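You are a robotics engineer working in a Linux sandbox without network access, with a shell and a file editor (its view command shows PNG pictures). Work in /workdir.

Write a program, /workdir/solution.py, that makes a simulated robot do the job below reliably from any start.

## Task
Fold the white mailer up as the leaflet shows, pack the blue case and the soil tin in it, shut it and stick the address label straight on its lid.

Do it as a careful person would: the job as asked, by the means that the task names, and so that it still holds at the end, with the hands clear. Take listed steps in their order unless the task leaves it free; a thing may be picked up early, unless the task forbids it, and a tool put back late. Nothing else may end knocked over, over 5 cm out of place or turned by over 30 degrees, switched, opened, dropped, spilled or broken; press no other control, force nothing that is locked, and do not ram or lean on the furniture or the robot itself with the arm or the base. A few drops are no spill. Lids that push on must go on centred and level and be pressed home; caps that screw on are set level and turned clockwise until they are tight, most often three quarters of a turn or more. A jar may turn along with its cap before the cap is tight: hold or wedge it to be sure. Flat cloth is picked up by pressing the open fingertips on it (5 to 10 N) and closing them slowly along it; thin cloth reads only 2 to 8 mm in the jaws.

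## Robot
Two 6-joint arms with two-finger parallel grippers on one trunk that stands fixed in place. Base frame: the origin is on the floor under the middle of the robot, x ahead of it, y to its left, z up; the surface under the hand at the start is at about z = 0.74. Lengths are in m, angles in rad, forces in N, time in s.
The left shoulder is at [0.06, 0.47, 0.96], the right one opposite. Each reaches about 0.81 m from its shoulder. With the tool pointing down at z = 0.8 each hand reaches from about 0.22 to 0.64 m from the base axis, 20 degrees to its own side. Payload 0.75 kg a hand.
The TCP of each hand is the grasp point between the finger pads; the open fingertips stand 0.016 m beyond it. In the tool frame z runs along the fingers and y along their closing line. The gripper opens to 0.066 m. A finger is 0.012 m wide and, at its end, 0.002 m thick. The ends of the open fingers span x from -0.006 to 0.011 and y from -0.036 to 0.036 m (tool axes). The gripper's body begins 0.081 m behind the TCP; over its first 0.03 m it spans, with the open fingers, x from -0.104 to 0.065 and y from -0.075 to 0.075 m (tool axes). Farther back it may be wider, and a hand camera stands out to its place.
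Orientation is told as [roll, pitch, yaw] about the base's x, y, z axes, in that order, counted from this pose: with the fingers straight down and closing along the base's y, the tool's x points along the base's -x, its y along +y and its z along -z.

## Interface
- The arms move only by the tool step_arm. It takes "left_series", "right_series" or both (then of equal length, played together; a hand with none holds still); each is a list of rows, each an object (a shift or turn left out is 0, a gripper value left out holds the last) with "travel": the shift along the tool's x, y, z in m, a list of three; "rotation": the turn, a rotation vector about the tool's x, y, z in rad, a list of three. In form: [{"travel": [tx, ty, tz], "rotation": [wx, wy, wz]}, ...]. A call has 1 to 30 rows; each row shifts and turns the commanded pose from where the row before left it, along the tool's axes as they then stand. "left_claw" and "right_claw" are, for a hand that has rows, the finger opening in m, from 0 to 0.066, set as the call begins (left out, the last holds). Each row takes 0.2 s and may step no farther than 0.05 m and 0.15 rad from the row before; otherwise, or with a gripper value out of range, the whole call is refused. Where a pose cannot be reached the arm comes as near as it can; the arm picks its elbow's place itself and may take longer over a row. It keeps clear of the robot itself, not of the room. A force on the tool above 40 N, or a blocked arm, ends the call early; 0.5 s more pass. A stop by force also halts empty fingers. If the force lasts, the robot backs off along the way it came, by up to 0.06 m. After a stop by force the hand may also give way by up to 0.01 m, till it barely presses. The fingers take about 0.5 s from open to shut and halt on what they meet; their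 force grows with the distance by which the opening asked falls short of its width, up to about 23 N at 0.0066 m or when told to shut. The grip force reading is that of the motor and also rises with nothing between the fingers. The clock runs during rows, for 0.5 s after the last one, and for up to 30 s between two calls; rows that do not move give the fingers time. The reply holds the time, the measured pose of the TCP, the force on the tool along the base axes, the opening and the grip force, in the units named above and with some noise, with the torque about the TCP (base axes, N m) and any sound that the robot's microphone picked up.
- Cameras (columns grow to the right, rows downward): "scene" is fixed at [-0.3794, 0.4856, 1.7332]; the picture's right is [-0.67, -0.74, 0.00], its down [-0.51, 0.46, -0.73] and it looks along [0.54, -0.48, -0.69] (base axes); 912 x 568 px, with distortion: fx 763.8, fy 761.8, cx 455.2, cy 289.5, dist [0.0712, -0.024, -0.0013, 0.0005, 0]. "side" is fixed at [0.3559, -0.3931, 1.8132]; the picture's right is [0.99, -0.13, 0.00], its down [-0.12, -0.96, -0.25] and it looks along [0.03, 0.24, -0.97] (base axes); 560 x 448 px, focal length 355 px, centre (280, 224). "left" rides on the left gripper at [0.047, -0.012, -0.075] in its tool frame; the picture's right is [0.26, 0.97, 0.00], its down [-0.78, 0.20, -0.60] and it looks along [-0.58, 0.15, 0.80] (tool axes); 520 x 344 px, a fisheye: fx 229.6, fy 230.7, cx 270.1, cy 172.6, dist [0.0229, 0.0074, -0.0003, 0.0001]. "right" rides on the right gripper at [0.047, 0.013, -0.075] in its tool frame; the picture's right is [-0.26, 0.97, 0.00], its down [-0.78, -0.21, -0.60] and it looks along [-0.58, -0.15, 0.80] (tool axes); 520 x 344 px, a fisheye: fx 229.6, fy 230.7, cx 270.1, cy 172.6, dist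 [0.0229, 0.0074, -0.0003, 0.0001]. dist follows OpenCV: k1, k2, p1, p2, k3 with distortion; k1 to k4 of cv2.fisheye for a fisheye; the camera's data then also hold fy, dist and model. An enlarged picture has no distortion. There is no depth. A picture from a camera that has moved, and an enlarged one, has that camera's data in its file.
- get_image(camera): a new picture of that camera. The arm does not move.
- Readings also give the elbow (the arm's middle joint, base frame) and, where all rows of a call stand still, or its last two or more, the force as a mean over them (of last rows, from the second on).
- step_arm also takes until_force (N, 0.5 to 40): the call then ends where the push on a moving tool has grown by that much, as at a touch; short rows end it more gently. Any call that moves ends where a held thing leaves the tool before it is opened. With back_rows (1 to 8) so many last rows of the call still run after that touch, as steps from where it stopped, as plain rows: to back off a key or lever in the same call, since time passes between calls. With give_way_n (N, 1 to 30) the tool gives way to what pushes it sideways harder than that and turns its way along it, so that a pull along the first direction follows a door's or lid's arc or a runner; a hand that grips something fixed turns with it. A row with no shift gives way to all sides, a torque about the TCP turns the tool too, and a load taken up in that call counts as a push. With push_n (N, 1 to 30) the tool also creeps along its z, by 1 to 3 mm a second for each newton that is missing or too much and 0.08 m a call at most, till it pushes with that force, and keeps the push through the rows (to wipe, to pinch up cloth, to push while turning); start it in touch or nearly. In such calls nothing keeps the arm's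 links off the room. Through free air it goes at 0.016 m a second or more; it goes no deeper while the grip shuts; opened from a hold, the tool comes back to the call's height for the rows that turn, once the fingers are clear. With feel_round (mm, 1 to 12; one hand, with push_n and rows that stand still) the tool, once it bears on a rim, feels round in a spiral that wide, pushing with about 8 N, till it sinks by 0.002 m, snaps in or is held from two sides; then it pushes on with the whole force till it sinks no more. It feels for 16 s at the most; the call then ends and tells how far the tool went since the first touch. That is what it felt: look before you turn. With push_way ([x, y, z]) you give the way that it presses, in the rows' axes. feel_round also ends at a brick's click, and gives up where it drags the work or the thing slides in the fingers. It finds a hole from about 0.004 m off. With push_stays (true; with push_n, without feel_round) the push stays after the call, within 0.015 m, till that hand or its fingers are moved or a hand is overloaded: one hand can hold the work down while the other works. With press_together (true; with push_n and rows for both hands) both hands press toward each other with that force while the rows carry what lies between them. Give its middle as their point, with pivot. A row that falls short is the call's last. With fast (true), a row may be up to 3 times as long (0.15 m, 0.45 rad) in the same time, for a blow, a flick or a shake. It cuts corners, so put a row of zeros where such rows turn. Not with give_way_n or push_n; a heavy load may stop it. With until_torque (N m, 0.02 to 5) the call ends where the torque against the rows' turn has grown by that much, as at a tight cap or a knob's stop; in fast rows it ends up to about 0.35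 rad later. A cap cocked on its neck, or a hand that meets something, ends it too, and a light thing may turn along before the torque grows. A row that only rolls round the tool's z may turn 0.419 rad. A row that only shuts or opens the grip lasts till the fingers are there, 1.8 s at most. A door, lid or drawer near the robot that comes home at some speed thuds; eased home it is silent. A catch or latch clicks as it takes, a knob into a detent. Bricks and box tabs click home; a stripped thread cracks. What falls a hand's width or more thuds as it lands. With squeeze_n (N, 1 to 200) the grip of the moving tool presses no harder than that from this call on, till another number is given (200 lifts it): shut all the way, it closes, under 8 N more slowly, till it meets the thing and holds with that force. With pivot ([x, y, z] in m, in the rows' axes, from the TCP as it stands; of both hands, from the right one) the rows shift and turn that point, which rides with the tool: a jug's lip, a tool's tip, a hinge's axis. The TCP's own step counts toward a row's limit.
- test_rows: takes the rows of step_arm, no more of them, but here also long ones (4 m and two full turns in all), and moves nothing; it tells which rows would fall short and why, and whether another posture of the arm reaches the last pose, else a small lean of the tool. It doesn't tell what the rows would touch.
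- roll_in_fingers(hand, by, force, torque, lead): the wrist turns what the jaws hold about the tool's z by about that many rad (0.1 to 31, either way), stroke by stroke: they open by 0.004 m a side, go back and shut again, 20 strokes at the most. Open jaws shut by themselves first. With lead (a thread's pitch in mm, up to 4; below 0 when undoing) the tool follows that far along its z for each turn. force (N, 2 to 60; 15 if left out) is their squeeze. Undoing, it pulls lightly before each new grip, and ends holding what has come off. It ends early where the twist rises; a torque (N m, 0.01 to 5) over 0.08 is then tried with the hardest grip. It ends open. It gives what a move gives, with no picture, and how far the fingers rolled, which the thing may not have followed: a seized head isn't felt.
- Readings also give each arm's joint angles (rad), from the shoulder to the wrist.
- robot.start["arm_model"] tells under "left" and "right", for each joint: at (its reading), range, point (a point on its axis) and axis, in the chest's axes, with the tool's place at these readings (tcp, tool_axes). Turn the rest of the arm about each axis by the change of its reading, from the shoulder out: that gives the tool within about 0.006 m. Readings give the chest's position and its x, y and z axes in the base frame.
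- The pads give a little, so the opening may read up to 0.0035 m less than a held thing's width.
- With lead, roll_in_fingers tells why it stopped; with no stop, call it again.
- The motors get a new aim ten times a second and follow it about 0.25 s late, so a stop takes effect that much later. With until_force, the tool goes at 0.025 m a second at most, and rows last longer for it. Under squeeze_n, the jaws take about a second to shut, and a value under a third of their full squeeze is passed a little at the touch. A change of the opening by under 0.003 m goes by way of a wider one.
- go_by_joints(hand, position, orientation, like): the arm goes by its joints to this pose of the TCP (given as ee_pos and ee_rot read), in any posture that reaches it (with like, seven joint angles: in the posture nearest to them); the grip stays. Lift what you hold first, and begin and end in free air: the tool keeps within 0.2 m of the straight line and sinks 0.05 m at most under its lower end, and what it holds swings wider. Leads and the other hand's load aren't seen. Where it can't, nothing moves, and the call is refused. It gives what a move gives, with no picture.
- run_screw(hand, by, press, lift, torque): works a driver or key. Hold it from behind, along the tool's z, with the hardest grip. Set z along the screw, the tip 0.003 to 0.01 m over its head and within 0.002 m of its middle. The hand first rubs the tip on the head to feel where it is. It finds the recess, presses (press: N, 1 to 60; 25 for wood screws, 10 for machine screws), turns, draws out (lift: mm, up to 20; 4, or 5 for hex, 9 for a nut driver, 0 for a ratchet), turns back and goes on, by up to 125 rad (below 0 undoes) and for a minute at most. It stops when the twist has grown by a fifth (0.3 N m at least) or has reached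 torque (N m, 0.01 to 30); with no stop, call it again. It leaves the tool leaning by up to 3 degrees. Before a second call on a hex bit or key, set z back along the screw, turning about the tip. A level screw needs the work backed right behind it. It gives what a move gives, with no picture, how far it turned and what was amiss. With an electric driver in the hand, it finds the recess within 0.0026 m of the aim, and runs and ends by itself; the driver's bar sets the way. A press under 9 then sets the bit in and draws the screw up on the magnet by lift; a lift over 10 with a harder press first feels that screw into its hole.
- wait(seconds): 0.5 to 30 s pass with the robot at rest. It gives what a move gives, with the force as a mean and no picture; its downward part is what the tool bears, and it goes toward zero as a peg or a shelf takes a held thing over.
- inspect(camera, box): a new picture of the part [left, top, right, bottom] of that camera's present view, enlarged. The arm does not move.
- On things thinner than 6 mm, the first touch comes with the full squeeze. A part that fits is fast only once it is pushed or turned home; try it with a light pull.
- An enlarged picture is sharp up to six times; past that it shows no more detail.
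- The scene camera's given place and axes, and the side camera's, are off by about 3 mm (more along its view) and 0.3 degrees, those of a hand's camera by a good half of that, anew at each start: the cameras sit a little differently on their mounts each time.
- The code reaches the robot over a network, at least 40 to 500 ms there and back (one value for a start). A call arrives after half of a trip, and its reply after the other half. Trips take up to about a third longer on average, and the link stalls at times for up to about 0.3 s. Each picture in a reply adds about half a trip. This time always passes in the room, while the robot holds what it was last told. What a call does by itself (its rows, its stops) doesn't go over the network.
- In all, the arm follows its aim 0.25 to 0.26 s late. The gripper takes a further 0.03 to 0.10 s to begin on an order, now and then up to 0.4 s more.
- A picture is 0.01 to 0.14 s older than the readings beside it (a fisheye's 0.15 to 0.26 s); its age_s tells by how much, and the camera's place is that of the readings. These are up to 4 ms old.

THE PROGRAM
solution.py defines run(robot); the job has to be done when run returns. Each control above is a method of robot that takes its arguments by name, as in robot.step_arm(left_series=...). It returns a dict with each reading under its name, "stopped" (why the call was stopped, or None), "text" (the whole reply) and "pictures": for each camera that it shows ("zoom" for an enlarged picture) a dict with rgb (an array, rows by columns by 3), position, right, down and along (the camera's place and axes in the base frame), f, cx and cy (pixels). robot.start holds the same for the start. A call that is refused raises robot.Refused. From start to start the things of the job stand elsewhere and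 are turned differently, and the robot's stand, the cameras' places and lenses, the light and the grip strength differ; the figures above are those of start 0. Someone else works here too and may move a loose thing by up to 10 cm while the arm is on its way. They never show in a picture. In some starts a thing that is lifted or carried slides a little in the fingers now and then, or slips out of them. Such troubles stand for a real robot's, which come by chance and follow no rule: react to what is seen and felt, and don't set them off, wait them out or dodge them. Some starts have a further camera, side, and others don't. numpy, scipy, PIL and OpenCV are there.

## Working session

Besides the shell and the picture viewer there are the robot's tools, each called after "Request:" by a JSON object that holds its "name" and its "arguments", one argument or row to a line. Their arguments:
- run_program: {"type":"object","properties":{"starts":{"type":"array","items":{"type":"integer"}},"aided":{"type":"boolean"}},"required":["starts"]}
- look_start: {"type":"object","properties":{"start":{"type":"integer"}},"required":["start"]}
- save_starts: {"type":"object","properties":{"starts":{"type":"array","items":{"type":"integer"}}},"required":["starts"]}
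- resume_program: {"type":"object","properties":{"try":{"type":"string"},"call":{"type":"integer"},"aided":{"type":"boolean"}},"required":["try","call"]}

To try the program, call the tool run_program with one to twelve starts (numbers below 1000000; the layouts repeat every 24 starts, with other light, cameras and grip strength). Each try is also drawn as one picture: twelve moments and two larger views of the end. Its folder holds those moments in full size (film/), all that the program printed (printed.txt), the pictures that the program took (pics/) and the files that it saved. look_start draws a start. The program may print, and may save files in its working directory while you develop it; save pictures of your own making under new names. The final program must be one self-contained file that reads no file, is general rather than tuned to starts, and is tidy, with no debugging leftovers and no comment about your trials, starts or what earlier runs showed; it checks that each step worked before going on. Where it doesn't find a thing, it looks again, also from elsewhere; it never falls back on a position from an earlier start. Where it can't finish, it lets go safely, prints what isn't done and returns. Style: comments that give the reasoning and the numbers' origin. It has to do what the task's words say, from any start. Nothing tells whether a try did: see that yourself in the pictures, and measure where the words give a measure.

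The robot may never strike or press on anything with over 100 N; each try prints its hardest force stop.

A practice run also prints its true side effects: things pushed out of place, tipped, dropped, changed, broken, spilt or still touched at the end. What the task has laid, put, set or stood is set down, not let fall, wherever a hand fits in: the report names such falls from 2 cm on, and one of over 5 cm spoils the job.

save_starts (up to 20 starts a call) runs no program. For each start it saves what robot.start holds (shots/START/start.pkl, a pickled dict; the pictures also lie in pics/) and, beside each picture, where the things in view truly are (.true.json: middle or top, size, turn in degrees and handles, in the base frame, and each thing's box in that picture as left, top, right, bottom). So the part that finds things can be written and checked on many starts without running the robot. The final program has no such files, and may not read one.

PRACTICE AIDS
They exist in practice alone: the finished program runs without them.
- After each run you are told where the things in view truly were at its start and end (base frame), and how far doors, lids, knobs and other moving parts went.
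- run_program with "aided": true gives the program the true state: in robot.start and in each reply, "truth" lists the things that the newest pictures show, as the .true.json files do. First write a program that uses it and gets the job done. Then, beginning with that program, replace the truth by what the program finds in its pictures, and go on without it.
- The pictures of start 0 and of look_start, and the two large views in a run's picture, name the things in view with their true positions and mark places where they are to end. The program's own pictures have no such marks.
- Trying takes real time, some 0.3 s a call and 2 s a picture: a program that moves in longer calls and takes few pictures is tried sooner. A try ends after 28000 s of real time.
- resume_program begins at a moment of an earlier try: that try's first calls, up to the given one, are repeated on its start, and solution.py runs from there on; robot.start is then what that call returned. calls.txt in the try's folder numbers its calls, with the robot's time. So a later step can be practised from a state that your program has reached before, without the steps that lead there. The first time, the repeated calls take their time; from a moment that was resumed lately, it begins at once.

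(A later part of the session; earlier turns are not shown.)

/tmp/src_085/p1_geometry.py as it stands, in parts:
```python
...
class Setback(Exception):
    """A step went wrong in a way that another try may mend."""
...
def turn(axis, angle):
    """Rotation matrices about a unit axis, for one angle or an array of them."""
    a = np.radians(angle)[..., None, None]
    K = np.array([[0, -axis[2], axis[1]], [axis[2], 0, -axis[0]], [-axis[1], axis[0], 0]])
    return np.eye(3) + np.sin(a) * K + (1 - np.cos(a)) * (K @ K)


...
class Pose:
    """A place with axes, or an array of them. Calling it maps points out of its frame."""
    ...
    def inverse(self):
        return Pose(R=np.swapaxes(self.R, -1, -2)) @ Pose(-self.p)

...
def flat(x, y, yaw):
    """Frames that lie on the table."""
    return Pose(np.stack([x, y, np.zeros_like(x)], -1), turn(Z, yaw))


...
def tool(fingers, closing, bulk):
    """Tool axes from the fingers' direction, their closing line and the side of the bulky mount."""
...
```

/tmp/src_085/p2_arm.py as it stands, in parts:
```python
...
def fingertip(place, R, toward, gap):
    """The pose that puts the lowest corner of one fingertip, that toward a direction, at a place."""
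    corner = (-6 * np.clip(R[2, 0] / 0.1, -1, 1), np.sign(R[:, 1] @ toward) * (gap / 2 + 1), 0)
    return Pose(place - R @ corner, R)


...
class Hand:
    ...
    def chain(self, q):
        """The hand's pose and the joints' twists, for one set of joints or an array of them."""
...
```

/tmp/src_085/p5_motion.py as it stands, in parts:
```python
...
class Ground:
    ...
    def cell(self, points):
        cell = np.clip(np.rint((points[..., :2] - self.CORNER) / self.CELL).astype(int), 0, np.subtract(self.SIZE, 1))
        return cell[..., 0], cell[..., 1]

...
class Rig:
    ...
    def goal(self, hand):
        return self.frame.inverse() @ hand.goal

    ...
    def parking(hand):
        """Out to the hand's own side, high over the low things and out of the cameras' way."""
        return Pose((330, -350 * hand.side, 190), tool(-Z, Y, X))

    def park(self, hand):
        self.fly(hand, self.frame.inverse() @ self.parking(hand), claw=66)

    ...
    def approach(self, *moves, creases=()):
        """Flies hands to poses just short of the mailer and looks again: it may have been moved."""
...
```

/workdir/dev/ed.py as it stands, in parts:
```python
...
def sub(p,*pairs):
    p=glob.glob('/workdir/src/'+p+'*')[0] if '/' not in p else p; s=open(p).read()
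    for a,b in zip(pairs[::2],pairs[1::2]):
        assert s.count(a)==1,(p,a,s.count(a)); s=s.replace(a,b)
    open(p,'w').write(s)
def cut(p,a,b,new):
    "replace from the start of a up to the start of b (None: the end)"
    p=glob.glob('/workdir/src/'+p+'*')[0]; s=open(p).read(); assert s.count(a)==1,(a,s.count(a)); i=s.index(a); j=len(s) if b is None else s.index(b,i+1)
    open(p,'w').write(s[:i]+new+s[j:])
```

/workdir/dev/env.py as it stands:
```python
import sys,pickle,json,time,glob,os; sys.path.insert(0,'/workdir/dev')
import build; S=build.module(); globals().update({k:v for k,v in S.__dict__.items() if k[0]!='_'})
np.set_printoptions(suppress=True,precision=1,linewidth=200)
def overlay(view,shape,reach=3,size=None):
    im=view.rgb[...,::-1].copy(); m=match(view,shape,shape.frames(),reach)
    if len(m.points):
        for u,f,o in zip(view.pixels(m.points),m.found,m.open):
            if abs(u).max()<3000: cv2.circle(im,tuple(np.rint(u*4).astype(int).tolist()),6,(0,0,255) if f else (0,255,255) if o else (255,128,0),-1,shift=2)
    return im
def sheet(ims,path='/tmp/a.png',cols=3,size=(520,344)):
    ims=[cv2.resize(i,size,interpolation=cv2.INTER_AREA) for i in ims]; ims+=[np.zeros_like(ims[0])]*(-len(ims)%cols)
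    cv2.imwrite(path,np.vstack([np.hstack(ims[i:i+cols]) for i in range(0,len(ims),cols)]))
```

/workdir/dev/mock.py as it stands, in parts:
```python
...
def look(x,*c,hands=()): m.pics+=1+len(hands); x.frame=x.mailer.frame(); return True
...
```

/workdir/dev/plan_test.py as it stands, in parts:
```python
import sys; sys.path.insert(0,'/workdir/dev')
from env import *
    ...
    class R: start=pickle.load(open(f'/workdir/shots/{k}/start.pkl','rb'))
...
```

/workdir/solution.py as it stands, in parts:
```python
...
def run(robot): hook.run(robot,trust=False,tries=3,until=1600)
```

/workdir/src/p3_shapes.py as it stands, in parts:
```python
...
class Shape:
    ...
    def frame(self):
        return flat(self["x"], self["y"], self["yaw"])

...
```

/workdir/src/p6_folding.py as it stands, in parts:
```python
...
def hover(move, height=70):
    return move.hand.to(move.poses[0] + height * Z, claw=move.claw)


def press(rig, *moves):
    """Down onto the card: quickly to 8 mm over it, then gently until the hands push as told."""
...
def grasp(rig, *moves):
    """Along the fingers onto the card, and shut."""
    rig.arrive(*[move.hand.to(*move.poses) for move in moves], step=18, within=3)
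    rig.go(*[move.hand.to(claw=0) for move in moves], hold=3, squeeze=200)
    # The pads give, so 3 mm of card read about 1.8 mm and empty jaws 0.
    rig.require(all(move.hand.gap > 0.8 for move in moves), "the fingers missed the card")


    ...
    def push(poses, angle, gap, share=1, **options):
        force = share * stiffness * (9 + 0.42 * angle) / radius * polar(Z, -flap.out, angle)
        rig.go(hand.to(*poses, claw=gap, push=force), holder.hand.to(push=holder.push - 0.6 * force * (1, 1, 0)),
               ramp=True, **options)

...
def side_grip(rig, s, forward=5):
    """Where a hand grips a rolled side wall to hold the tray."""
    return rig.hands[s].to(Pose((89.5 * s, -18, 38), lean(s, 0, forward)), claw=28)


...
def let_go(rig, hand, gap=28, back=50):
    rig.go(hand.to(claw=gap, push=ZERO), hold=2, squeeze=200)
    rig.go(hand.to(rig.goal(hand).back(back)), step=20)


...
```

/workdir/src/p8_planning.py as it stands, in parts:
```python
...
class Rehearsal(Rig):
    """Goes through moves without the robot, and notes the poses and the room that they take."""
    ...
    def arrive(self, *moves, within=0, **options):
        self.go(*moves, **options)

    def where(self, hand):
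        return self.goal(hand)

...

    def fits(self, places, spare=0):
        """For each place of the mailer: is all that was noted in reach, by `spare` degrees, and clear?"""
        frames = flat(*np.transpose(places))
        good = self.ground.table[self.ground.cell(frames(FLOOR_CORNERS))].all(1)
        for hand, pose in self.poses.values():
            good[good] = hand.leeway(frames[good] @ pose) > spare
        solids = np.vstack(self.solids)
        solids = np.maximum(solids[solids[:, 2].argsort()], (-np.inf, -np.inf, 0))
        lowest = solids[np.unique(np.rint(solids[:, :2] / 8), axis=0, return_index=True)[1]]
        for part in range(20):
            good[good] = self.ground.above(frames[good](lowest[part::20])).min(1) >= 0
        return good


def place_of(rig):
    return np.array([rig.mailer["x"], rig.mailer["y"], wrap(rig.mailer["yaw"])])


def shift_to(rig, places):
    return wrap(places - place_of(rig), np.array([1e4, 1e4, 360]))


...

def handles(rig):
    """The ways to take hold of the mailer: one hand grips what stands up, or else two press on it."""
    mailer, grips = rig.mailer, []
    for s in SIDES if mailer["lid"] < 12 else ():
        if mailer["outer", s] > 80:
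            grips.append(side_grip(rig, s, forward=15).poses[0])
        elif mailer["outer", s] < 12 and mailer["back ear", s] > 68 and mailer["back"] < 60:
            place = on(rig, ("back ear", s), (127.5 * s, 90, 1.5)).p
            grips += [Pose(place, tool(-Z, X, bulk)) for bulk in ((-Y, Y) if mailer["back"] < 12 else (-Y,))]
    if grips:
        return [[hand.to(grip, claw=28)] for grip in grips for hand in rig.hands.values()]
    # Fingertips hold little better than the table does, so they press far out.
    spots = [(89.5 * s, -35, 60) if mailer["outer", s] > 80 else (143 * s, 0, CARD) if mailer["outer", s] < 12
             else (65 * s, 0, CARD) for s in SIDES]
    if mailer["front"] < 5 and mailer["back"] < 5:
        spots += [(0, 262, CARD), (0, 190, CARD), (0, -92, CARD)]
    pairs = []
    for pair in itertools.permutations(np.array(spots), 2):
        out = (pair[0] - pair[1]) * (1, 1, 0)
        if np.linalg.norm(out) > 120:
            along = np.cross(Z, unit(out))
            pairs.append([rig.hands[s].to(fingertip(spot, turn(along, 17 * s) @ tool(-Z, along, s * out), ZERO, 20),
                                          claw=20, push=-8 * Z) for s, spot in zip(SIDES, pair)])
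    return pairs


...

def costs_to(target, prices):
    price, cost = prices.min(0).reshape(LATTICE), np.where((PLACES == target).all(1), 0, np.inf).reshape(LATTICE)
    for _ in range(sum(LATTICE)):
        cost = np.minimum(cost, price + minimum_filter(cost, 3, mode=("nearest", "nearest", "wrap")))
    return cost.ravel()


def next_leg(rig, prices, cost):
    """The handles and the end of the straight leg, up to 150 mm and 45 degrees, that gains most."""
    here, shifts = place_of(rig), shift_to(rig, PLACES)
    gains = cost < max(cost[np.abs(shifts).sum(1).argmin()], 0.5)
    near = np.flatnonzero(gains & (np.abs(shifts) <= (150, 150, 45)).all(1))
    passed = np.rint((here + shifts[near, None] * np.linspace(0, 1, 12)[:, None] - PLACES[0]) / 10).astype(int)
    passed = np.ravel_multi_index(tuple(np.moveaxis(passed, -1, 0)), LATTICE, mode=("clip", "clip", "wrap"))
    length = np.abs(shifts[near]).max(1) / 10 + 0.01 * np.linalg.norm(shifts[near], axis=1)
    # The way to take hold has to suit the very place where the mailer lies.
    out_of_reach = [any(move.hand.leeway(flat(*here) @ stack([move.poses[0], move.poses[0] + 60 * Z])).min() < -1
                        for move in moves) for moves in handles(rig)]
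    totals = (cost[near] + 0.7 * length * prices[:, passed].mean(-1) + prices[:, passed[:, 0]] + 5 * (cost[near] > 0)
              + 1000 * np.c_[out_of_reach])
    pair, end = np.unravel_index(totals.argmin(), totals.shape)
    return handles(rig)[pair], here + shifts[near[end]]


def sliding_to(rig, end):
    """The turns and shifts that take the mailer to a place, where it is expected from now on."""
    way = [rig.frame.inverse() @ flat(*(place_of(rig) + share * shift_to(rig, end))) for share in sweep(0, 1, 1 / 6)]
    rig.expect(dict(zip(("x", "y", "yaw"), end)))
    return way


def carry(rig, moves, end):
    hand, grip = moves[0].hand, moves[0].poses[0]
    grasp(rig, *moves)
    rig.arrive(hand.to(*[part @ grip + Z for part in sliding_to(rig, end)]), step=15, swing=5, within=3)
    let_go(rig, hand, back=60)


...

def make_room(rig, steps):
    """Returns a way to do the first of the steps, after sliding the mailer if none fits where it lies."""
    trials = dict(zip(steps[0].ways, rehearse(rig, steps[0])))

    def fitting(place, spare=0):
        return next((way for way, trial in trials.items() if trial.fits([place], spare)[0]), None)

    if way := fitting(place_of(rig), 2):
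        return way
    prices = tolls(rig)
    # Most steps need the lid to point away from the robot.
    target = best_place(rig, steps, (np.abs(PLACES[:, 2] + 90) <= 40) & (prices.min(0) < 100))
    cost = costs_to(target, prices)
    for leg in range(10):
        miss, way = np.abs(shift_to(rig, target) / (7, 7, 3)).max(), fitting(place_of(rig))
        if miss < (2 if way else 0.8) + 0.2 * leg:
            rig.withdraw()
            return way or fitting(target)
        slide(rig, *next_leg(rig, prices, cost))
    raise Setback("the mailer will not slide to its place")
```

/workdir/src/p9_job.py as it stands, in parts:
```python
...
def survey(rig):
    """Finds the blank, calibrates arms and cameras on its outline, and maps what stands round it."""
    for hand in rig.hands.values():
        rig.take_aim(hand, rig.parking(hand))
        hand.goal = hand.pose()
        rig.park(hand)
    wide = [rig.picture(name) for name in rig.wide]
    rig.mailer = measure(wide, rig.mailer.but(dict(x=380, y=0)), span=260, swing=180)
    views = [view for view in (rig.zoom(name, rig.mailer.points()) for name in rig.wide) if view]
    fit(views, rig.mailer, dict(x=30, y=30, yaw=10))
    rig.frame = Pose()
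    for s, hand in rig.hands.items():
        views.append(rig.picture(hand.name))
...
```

```bash
cd /workdir; rm -rf /tmp/src_086; cp -r src /tmp/src_086; cat dev/ed.py; cat > /tmp/e1.py <<'E'
import sys; sys.path.insert(0,'/workdir/dev')
from ed import *
sub('p8','''    def fits(self, places, spare=0):
        """For each place of the mailer: is all that was noted in reach, by `spare` degrees, and clear?"""
        frames = flat(*np.transpose(places))
        good = self.ground.table[self.ground.cell(frames(FLOOR_CORNERS))].all(1)
''','''    def fits(self, places, spare=0, footing=FLOOR_CORNERS):
        """For each place of the mailer: is all that was noted in reach, by `spare` degrees, and clear?"""
        frames = flat(*np.transpose(places))
        good = self.ground.table[self.ground.cell(frames(footing))].all(1)
''')
cut('p8','def handles(rig):','def costs_to(target, prices):','''# A hand's hold on the mailer. One that grips turns with it; one that presses keeps its axes in the room.
Hold = namedtuple("Hold", "hand pose grips")
# How a pressing hand may stand: its lean out to its side, and its mount's turn from ahead to that side.
STANCES = ((20, 80), (20, 20), (0, 20), (0, 80))


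def handles(rig):
    """The ways to take hold of the mailer: one hand grips what stands up, or else two press on it."""
    mailer, grips = rig.mailer, []
    for s in SIDES if mailer["lid"] < 12 else ():
        if mailer["outer", s] > 80:
            grips.append(side_grip(rig, s, forward=15).poses[0])
        elif mailer["outer", s] < 12 and mailer["back ear", s] > 68 and mailer["back"] < 60:
            place = on(rig, ("back ear", s), (127.5 * s, 90, 1.5)).p
            grips += [Pose(place, tool(-Z, X, bulk)) for bulk in ((-Y, Y) if mailer["back"] < 12 else (-Y,))]
    if grips:
        return [(Hold(hand, grip, True),) for grip in grips for hand in rig.hands.values()]
    # Fingertips hold little better than the table does, so they press far out.
    spots = [(89.5 * s, -35, 60) if mailer["outer", s] > 80 else (143 * s, 0, CARD) if mailer["outer", s] < 12
             else (65 * s, 0, CARD) for s in SIDES]
    if mailer["front"] < 5 and mailer["back"] < 5:
        spots += [(0, 262, CARD), (0, 190, CARD), (0, -92, CARD)]
    stances = STANCES[:1] if 12 <= mailer["lid"] < 70 else STANCES      # a raised lid is in the mounts' way
    holds = [[Hold(hand, Pose(spot, turn(X, s * out) @ turn(Z, -s * spin) @ tool(-Z, Y, X)), False)
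              for spot in spots for out, spin in stances] for s, hand in rig.hands.items()]
    return [(a, b) for a, b in itertools.product(*holds) if np.linalg.norm(a.pose.p - b.pose.p) > 120]


def usable(rig, ways, places, spare):
    """For each way to take hold and each place of the mailer, whether the hands can do it there."""
    frames, good, edge = flat(*places.T), {}, {}
    for hold in set(itertools.chain(*ways)):
        hand, pose, grips = hold
        tips, trial = frames(pose.p), Rehearsal(rig)
        pose, trial.solids = pose if grips else Pose(pose.p * Z, pose.R), []
        for height in (0, 60):
            trial.fly(hand, pose + height * Z, 28 * grips)
        good[hold] = hand.side * tips[:, 1] < (60 if grips else 150)        # the arms must not cross
        good[hold][good[hold]] = trial.fits((places if grips else tips * (1, 1, 0))[good[hold]], spare, pose.p[None])
        edge[hold] = hand.side * tips[:, 1] + (hand.side * GRIPPER @ pose.R[1]).max()
    return np.array([np.all([good[hold] for hold in holds], 0) & (len(holds) < 2 or sum(map(edge.get, holds)) < -25)
                     for holds in ways])


def tolls(rig, ways):
    """For each way to take hold, what it costs to slide the mailer through each place."""
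    free = Rehearsal(rig).fits(PLACES).reshape(LATTICE)
    ground = (1 + 30 * ~free + 2 * ~minimum_filter(free, (3, 3, 1))).ravel()
    # Fingertips that press near each other have little leverage, and slip.
    slip = [len(holds) > 1 and np.clip(2.8 - np.linalg.norm(holds[0].pose.p - holds[1].pose.p) / 100, 0, 1) for holds in ways]
    return np.float32(ground) + np.float32(np.c_[slip]) + np.float32(100) * ~usable(rig, ways, PLACES, 3)


''')
cut('p8','def next_leg(rig, prices, cost):','def sliding_to(rig, end):','''def next_leg(rig, ways, prices, cost):
    """The holds and the end of the straight leg, up to 150 mm and 45 degrees, that gains most."""
    here, shifts = place_of(rig), shift_to(rig, PLACES)
    gains = cost < max(cost[np.abs(shifts).sum(1).argmin()], 0.5)
    near = np.flatnonzero(gains & (np.abs(shifts) <= (150, 150, 45)).all(1))
    legs = here + shifts[near, None] * np.linspace(0, 1, 12)[:, None]
    passed = np.moveaxis(np.rint((legs - PLACES[0]) / 10).astype(int), -1, 0)
    passed = np.ravel_multi_index(tuple(passed), LATTICE, mode=("clip", "clip", "wrap"))
    length = np.abs(shifts[near]).max(1) / 10 + 0.01 * np.linalg.norm(shifts[near], axis=1)
    totals = (cost[near] + 0.7 * length * prices[:, passed].mean(-1) + 5 * (cost[near] > 0)
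              + 1000 * ~usable(rig, ways, here[None], 0))
    # The prices hold for the lattice, so the best legs are checked as they truly run.
    best = totals.argmin(1)
    for way in totals.min(1).argsort()[:30]:
        if usable(rig, [ways[way]], legs[best[way]], -2).all():
            return ways[way], legs[best[way], -1]
    raise Setback("the hands find no hold to slide the mailer by")


''')
cut('p8','def carry(rig, moves, end):','def make_room(rig, steps):','''def carry(rig, hold, end):
    hand, grip, _ = hold
    rig.park(rig.hands[-hand.side])
    rig.approach(hand.to(grip + 60 * Z, claw=28))
    grasp(rig, hand.to(grip))
    rig.arrive(hand.to(*[part @ grip + Z for part in sliding_to(rig, end)]), step=15, swing=5, within=3)
    let_go(rig, hand, back=60)


def drag(rig, holds, end):
    """Two hands press on the card and take it along. The table's friction is about half of their push."""
    moves = [hand.to(fingertip(pose.p, rig.frame.R.T @ pose.R, ZERO, 0), claw=0, push=-8 * Z) for hand, pose, _ in holds]
    rig.approach(*[hover(move, 60) for move in moves])
    press(rig, *moves)
    hands, way, drags = [move.hand for move in moves], sliding_to(rig, end), []
    for move in moves:
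        pose = rig.goal(move.hand)
        path = [Pose(part(pose.p), pose.R) for part in way]
        shift = path[-1].p - pose.p
        drags.append(move.hand.to(*path, push=move.push + 5 * shift / max(np.linalg.norm(shift), 10)))
    with suppress(Setback):
        rig.go(*drags, step=10, hold=1)
        # The soft arms fall short and the fingertips creep, so they go on by what the card still lacks.
        for _ in range(3):
            rig.look(hands=hands)
            tips = np.array([rig.where(hand).p for hand in hands])
            lacks = (rig.frame.inverse() @ flat(*end))(tips) - tips
            most = np.linalg.norm(lacks, axis=1).max()
            if most < 6:
                break
            rig.go(*[hand.to(rig.goal(hand) + lack * min(1, 18 / most)) for hand, lack in zip(hands, lacks)], step=5, hold=1)
    rig.go(*[hand.to(rig.where(hand) + 10 * Z, rig.where(hand) + 60 * Z, push=ZERO) for hand in hands])


def slide(rig, holds, end):
    if holds[0].grips:
        carry(rig, *holds, end)
    else:
        drag(rig, holds, end)
    rig.look(hands=[hold.hand for hold in holds])


''')
sub('p8','''    prices = tolls(rig)
''','''    ways = handles(rig)
    prices = tolls(rig, ways)
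''','''    for leg in range(10):''','''    for leg in range(14):''','slide(rig, *next_leg(rig, prices, cost))','slide(rig, *next_leg(rig, ways, prices, cost))')
sub('p9','''    for hand in rig.hands.values():
        rig.fly(hand, rig.frame.inverse() @ rig.parking(hand))
''','''    for hand in sorted(rig.hands.values(), key=lambda hand: -hand.goal.p[2]):     # the upper may bar the lower's way
        with suppress(Setback):
            rig.fly(hand, rig.frame.inverse() @ rig.parking(hand))
''')
E
python /tmp/e1.py
sed -i 's/def sl(r,moves,end): r.expect(dict(zip((.x.,.y.,.yaw.),end))); out.append(f.>{np.rint(end).astype(int)}./def sl(r,moves,end): r.expect(dict(zip(("x","y","yaw"),end))); r.frame=r.mailer.frame(); out.append("".join(h.hand.name[0]+("G%d"%h.pose.p[0] if h.grips else "(%d,%d)"%tuple(h.pose.p[:2])) for h in moves)+f">{np.rint(end).astype(int)}"/' dev/plan_test.py; grep -n "def sl" dev/plan_test.py; nproc; (for k in "17 12 0" "16 2 5" "6 13 18" "8 9 4"; do timeout 250 python dev/plan_test.py $k > /tmp/pt_${k// /_}.txt 2>&1 & done; wait); cat /tmp/pt_*.txt
```

```text
import glob
def sub(p,*pairs):
    p=glob.glob('/workdir/src/'+p+'*')[0] if '/' not in p else p; s=open(p).read()
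    for a,b in zip(pairs[::2],pairs[1::2]):
        assert s.count(a)==1,(p,a,s.count(a)); s=s.replace(a,b)
    open(p,'w').write(s)
def cut(p,a,b,new):
    "replace from the start of a up to the start of b (None: the end)"
    p=glob.glob('/workdir/src/'+p+'*')[0]; s=open(p).read(); assert s.count(a)==1,(a,s.count(a)); i=s.index(a); j=len(s) if b is None else s.index(b,i+1)
    open(p,'w').write(s[:i]+new+s[j:])
19:        def sl(r,moves,end): r.expect(dict(zip(("x","y","yaw"),end))); r.frame=r.mailer.frame(); out.append("".join(h.hand.name[0]+("G%d"%h.pose.p[0] if h.grips else "(%d,%d)"%tuple(h.pose.p[:2])) for h in moves)+f">{np.rint(end).astype(int)}"+('!' if sl.P[:,np.abs(shift_to(r,PLACES)).sum(1).argmin()].min()>30 else ''))
2
16: [481 73 81] w0 |1 r(-143,0)l(143,0)>[490 60 80] r(-143,0)l(143,0)>[460 0 50] r(-143,0)l(0,262)>[420 -40 10] r(0,-92)l(0,262)>[420 -40 -30] r(143,0)l(-143,0)>[390 0 -70] r(143,0)l(-143,0)>[370 20 -90] |3 |7 rG93>[380 -10 -90] w10 |11 lG-89>[390 30 -90] 73s
2: [312 -183 -88] w3 |4 rG93>[350 -90 -70] w6 w7 |8 rG93>[330 -100 -90] |10 rG93>[330 -140 -90] w10 |11 COST111 rG-89>[340 -140 -90] lG-89>[440 -40 -110] |15 rG89>[420 10 -100] |17 r(89,-35)l(-89,-35)>[330 0 -80] 66s
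5: [269 -142 -84] |0 COST69 r(143,0)l(-143,0)>[300 -110 -90] |3 w3 |6 rG93>[360 -90 -100] w6 |7 rG93>[370 -50 -110] |9 rG93>[330 -90 -90] w10 |11 COST111 rG-89>[390 -30 -90] lG-89>[410 20 -100] |15 rG89>[400 0 -90] |17 r(89,-35)l(-89,-35)>[330 -20 -90] 85s
17: [307 -110 -64] |0 COST137 r(143,0)l(-143,0)>[320 -120 -80] r(143,0)l(-143,0)>[320 -140 -90] w3 |4 rG93>[350 -90 -60] w6 |7 rG93>[330 -110 -80] rG93>[330 -110 -90] rG93>[350 -90 -110] |9 rG93>[320 -130 -90] w10 |11 COST109 rG-89>[350 -100 -120] lG-89>[390 -40 -100] |17 r(89,-35)l(-89,-35)>[330 -30 -80] 90s
12: [407 -28 160] |0 r(0,190)l(0,-92)>[410 10 200] r(0,190)l(0,-92)>[370 10 -120] r(143,0)l(-143,0)>[320 -10 -90] |6 rG93>[370 -10 -100] |10 rG93>[350 10 -90] |11 rG89>[430 -40 -80] |17 r(89,-35)l(-89,-35)>[350 20 -90] 94s
6: [351 -84 -96] |3 rG93>[350 -10 -70] w6 w7 |8 rG93>[320 -10 -90] w10 |11 COST112 lG-89>[350 -10 -120] lG-89>[440 -20 -110] |15 rG89>[380 -20 -90] |16 r(89,-35)l(-89,-35)>[390 20 -80] 45s
13: [303 80 -92] |0 r(143,0)l(-143,0)>[290 100 -90] w0 |6 lG93>[320 130 -90] lG93>[340 160 -120] lG93>[340 170 -120] lG93>[350 180 -130] |8 lG93>[330 130 -100] lG-93>[330 90 -90] |11 COST105 rG89>[340 90 -90] rG89>[380 50 -80] 64s
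18: [365 -123 -95] |3 rG93>[360 -120 -90] rG93>[290 -120 -90] w3 |4 rG93>[360 -90 -80] w6 |7 w7 w10 |11 lG-89>[430 20 -100] |17 r(89,-35)l(-89,-35)>[330 -30 -90] 53s
8: [387 -114 -110] |2 r(143,0)l(-143,0)>[300 -110 -90] |3 w3 |6 rG93>[380 -90 -90] w6 w10 |11 lG-89>[420 20 -100] |17 r(89,-35)l(-89,-35)>[340 40 -80] 82s
9: [374 -111 -127] |2 r(143,0)l(-143,0)>[350 -110 -100] r(143,0)l(-143,0)>[300 -110 -90] |3 w3 |6 rG93>[380 -90 -90] w6 w10 |11 lG-89>[420 20 -100] |17 r(89,-35)l(-89,-35)>[330 -10 -90] 92s
4: [388 128 -88] |0 r(143,0)l(-143,0)>[320 0 -80] |6 rG93>[360 20 -80] |7 w7 |10 w10 |11 lG-89>[390 20 -90] 52s
```

```bash
cd /workdir; cat > /tmp/e2.py <<'E'
import sys; sys.path.insert(0,'/workdir/dev')
from ed import *
sub('p8','''            grips.append(side_grip(rig, s, forward=15).poses[0])
''','''            grips += [side_grip(rig, s, forward).poses[0] for forward in (15, 5)]
''','''              + 1000 * ~usable(rig, ways, here[None], 0))''','''              + 1000 * ~usable(rig, ways, here[None], -rig.attempt))''',
'''legs[best[way]], -2).all():''','''legs[best[way]], -2 - rig.attempt).all():''')
E
python /tmp/e2.py; cat dev/mock.py; (timeout 280 python dev/mock.py 17 > /tmp/m17.txt 2>&1 & timeout 280 python dev/mock.py 16 > /tmp/m16.txt 2>&1; wait); cut -c1-200 /tmp/m17.txt | head -60;  cut -c1-200 /tmp/m16.txt | head -60
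```

```text
"""kinematic dry run: python errors, times and clearances"""
import sys; sys.path.insert(0,'/workdir/dev')
from plan_test import *
import traceback
k=int(sys.argv[1]); r=fake(k); st=r.robot.start
class M:
    class Refused(Exception): pass
    start=st; t=0; n=0; pics=0; worst={}
    P={h.name:h.told@Pose(-TIP) for h in r.hands.values()}; G=dict(left=66,right=66)
    def reply(s):
        s.n+=1; o=dict(stopped=None,text='')
        for h,p in s.P.items(): o.update({h+'_ee_pos':(p.p+TABLE)/1e3,h+'_ee_rot':Rotation.from_matrix(p.R@DOWN).as_euler('xyz'),h+'_finger_gap':s.G[h]/1e3,h+'_joint angles':[0]*7})
        return o
    def wait(s,seconds): s.t+=seconds+.3; return s.reply()
    def go_by_joints(s,hand,position,orientation,like): s.t+=2; s.P[hand]=Pose(1e3*np.array(position)-TABLE,Rotation.from_euler('xyz',orientation).as_matrix()@DOWN); return s.reply()
    def step_arm(s,**k):
        n=len(k.get('left_series') or k['right_series']); s.t+=.2*n+.9
        where='>'.join(f'{f.name}:{f.lineno}' for f in traceback.extract_stack() if f.filename=='sol.py' and f.name not in('run','work','play','follow','go','<lambda>'))
        for i in range(n):
            for h in s.P:
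                if h+'_series' in k:
                    row=k[h+'_series'][i]; assert np.linalg.norm(row['travel'])<.05 and np.linalg.norm(row['rotation'])<.15,where
                    s.P[h]=s.P[h]@Pose(1e3*np.array(row['travel']),rotation(row['rotation'])); s.G[h]=1e3*k.get(h+'_claw',s.G[h]/1e3)
            C={h:(s.P[h]@Pose(TIP))(gripper_points(s.G[h])) for h in s.P}; nb=len(GRIPPER); m=cKDTree(r.mailer.points())
            d=dict(hands=cKDTree(C['left']).query(C['right'],distance_upper_bound=30)[0].min())
            for h in C:
                if h+'_series' in k:
                    d[h+' body-card']=m.query(C[h][-nb:],distance_upper_bound=30)[0].min(); d[h+' body-ground']=r.ground.above(C[h][-nb:]).min()+6
                    if 'fly' in where: d[h+' fly']=min(m.query(C[h],distance_upper_bound=30)[0].min(),r.ground.above(C[h]).min()+6)
            for a,v in d.items():
                if v<12: s.worst[where,a]=min(v,s.worst.get((where,a),99))
        return s.reply()
m=r.robot=M()
for h in r.hands.values(): h.lag[:]=0; h.lag_doubt[:]=0
Hand.learn=lambda h:None; S.STIFFNESS=S.STIFFNESS*1e3
def look(x,*c,hands=()): m.pics+=1+len(hands); x.frame=x.mailer.frame(); return True
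def fnd(x,t,hand): m.pics+=3
Rig.look=look; Rig.require=lambda *a:None; S.find=fnd; Rig.zoom=lambda *a:None
def cl(x): x.label.placed=True
S.check_labelled=cl
room=S.make_room
def mr(x,steps):
    print(f'{m.n} t{m.t:.0f} pics {m.pics} {steps[0].name}',place_of(x))
    for (w,a),v in m.worst.items(): print('      ',w,a,round(v))
    m.worst.clear(); return room(x,steps)
S.make_room=mr
for h in r.hands.values(): r.park(h)
S.work(r,S.steps_of_job())
for h in r.hands.values(): r.park(h)
print(m.n,m.t,m.pics,m.worst)
4 t10 pics 0 lift the right back ear [ 307. -110.  -64.]
29 t58 pics 21 lift the right side wall [ 320. -140.  -90.]
       make_room:1946>slide:1923>drag:1898>press:1068 left body-ground 0
       make_room:1946>slide:1923>drag:1898>press:1069 left body-ground -8
38 t76 pics 24 fold the right back ear [ 320. -140.  -90.]
54 t106 pics 28 lift the left back ear [ 320. -140.  -90.]
63 t127 pics 31 lift the left side wall [ 320. -140.  -90.]
81 t164 pics 38 fold the left back ear [350. -90. -60.]
97 t195 pics 42 lift the front wall [350. -90. -60.]
       fold_back_ear:1170>fold_over:1153>press:1069 left body-ground 11
       fold_back_ear:1170>fold_over:1155>push:1147 left body-ground 11
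106 t214 pics 45 fold the front wall [350. -90. -60.]
149 t318 pics 61 fold the left front ear [ 350.  -90. -110.]
164 t351 pics 65 fold the right front ear [ 350.  -90. -110.]
190 t418 pics 73 roll one side wall [ 320. -130.  -90.]
242 t522 pics 85 roll the other side wall [ 320. -130.  -90.]
       roll_first:1367>raise_back:1238 hands 11
       roll_first:1369>roll:1329>first_sweep:1278>press:1069 left body-ground 10
       roll_first:1369>roll:1329>first_sweep:1280 left body-ground 10
       roll_first:1369>roll:1330>second_sweep:1297 left body-card 4
       roll_first:1369>roll:1331>tuck_in:1309 left body-card 1
       roll_first:1369>roll:1331>tuck_in:1310 left body-card 1
291 t622 pics 98 pack the case [ 390.  -40. -100.]
       roll_second:1382>roll:1330>second_sweep:1297 right body-card 4
       roll_second:1382>roll:1331>tuck_in:1309 right body-card 1
       roll_second:1382>roll:1331>tuck_in:1310 right body-card 1
308 t659 pics 107 pack the tin [ 390.  -40. -100.]
       set_down:1473>press:1068 right body-card 12
       set_down:1473>press:1069 right body-card 11
       set_down:1475 right body-card 11
       set_down:1476>lift:1077 right body-card 12
325 t698 pics 116 crease the tuck flap [ 390.  -40. -100.]
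341 t735 pics 120 crease the wings and the lid [ 390.  -40. -100.]
       crease_tuck:1498 right body-card 7
       crease_tuck:1499 right body-card 8
379 t828 pics 124 shut the lid [ 390.  -40. -100.]
393 t863 pics 128 square the walls [ 390.  -40. -100.]
       shut:1605 left body-card 9
413 t921 pics 141 stick the label on [330. -30. -80.]
432 t972 pics 148 wipe the label down [330. -30. -80.]
468 t1049 pics 152 square the walls [330. -30. -80.]
479 1084.3000000000006 156 {}
4 t10 pics 0 lift the right back ear [481.  73.  81.]
14 t39 pics 3 lift the right side wall [481.  73.  81.]
67 t148 pics 60 fold the right back ear [370.  20. -90.]
83 t178 pics 64 lift the left back ear [370.  20. -90.]
92 t197 pics 67 lift the left side wall [370.  20. -90.]
101 t214 pics 70 fold the left back ear [370.  20. -90.]
117 t244 pics 74 lift the front wall [370.  20. -90.]
126 t263 pics 77 fold the front wall [370.  20. -90.]
153 t340 pics 85 fold the left front ear [380. -10. -90.]
168 t373 pics 89 fold the right front ear [380. -10. -90.]
183 t408 pics 93 roll one side wall [380. -10. -90.]
234 t510 pics 105 roll the other side wall [380. -10. -90.]
       roll_first:1367>raise_back:1238 hands 11
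       roll_first:1369>roll:1330>second_sweep:1297 left body-card 4
       roll_first:1369>roll:1331>tuck_in:1309 left body-card 1
       roll_first:1369>roll:1331>tuck_in:1310 left body-card 1
283 t609 pics 118 pack the case [390.  30. -90.]
       roll_second:1382>roll:1330>second_sweep:1297 right body-card 4
       roll_second:1382>roll:1331>tuck_in:1309 right body-card 1
       roll_second:1382>roll:1331>tuck_in:1310 right body-card 1
300 t649 pics 127 pack the tin [390.  30. -90.]
       set_down:1473>press:1068 right body-card 12
       set_down:1473>press:1069 right body-card 11
       set_down:1475 right body-card 11
       set_down:1476>lift:1077 right body-card 12
317 t687 pics 136 crease the tuck flap [390.  30. -90.]
333 t724 pics 140 crease the wings and the lid [390.  30. -90.]
       crease_tuck:1498 right body-card 7
       crease_tuck:1499 right body-card 8
371 t816 pics 144 shut the lid [390.  30. -90.]
       crease_wings:1569 left body-ground 8
385 t852 pics 148 square the walls [390.  30. -90.]
       shut:1605 left body-card 9
394 t873 pics 152 stick the label on [390.  30. -90.]
413 t914 pics 159 wipe the label down [390.  30. -90.]
450 t1002 pics 163 square the walls [390.  30. -90.]
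461 1034.5000000000002 167 {}
```

```bash
cd /workdir; cat solution.py
```

```text
import sys; sys.path.insert(0,'/workdir/dev'); import hook
def run(robot): hook.run(robot,trust=False,tries=3,until=1600)
```

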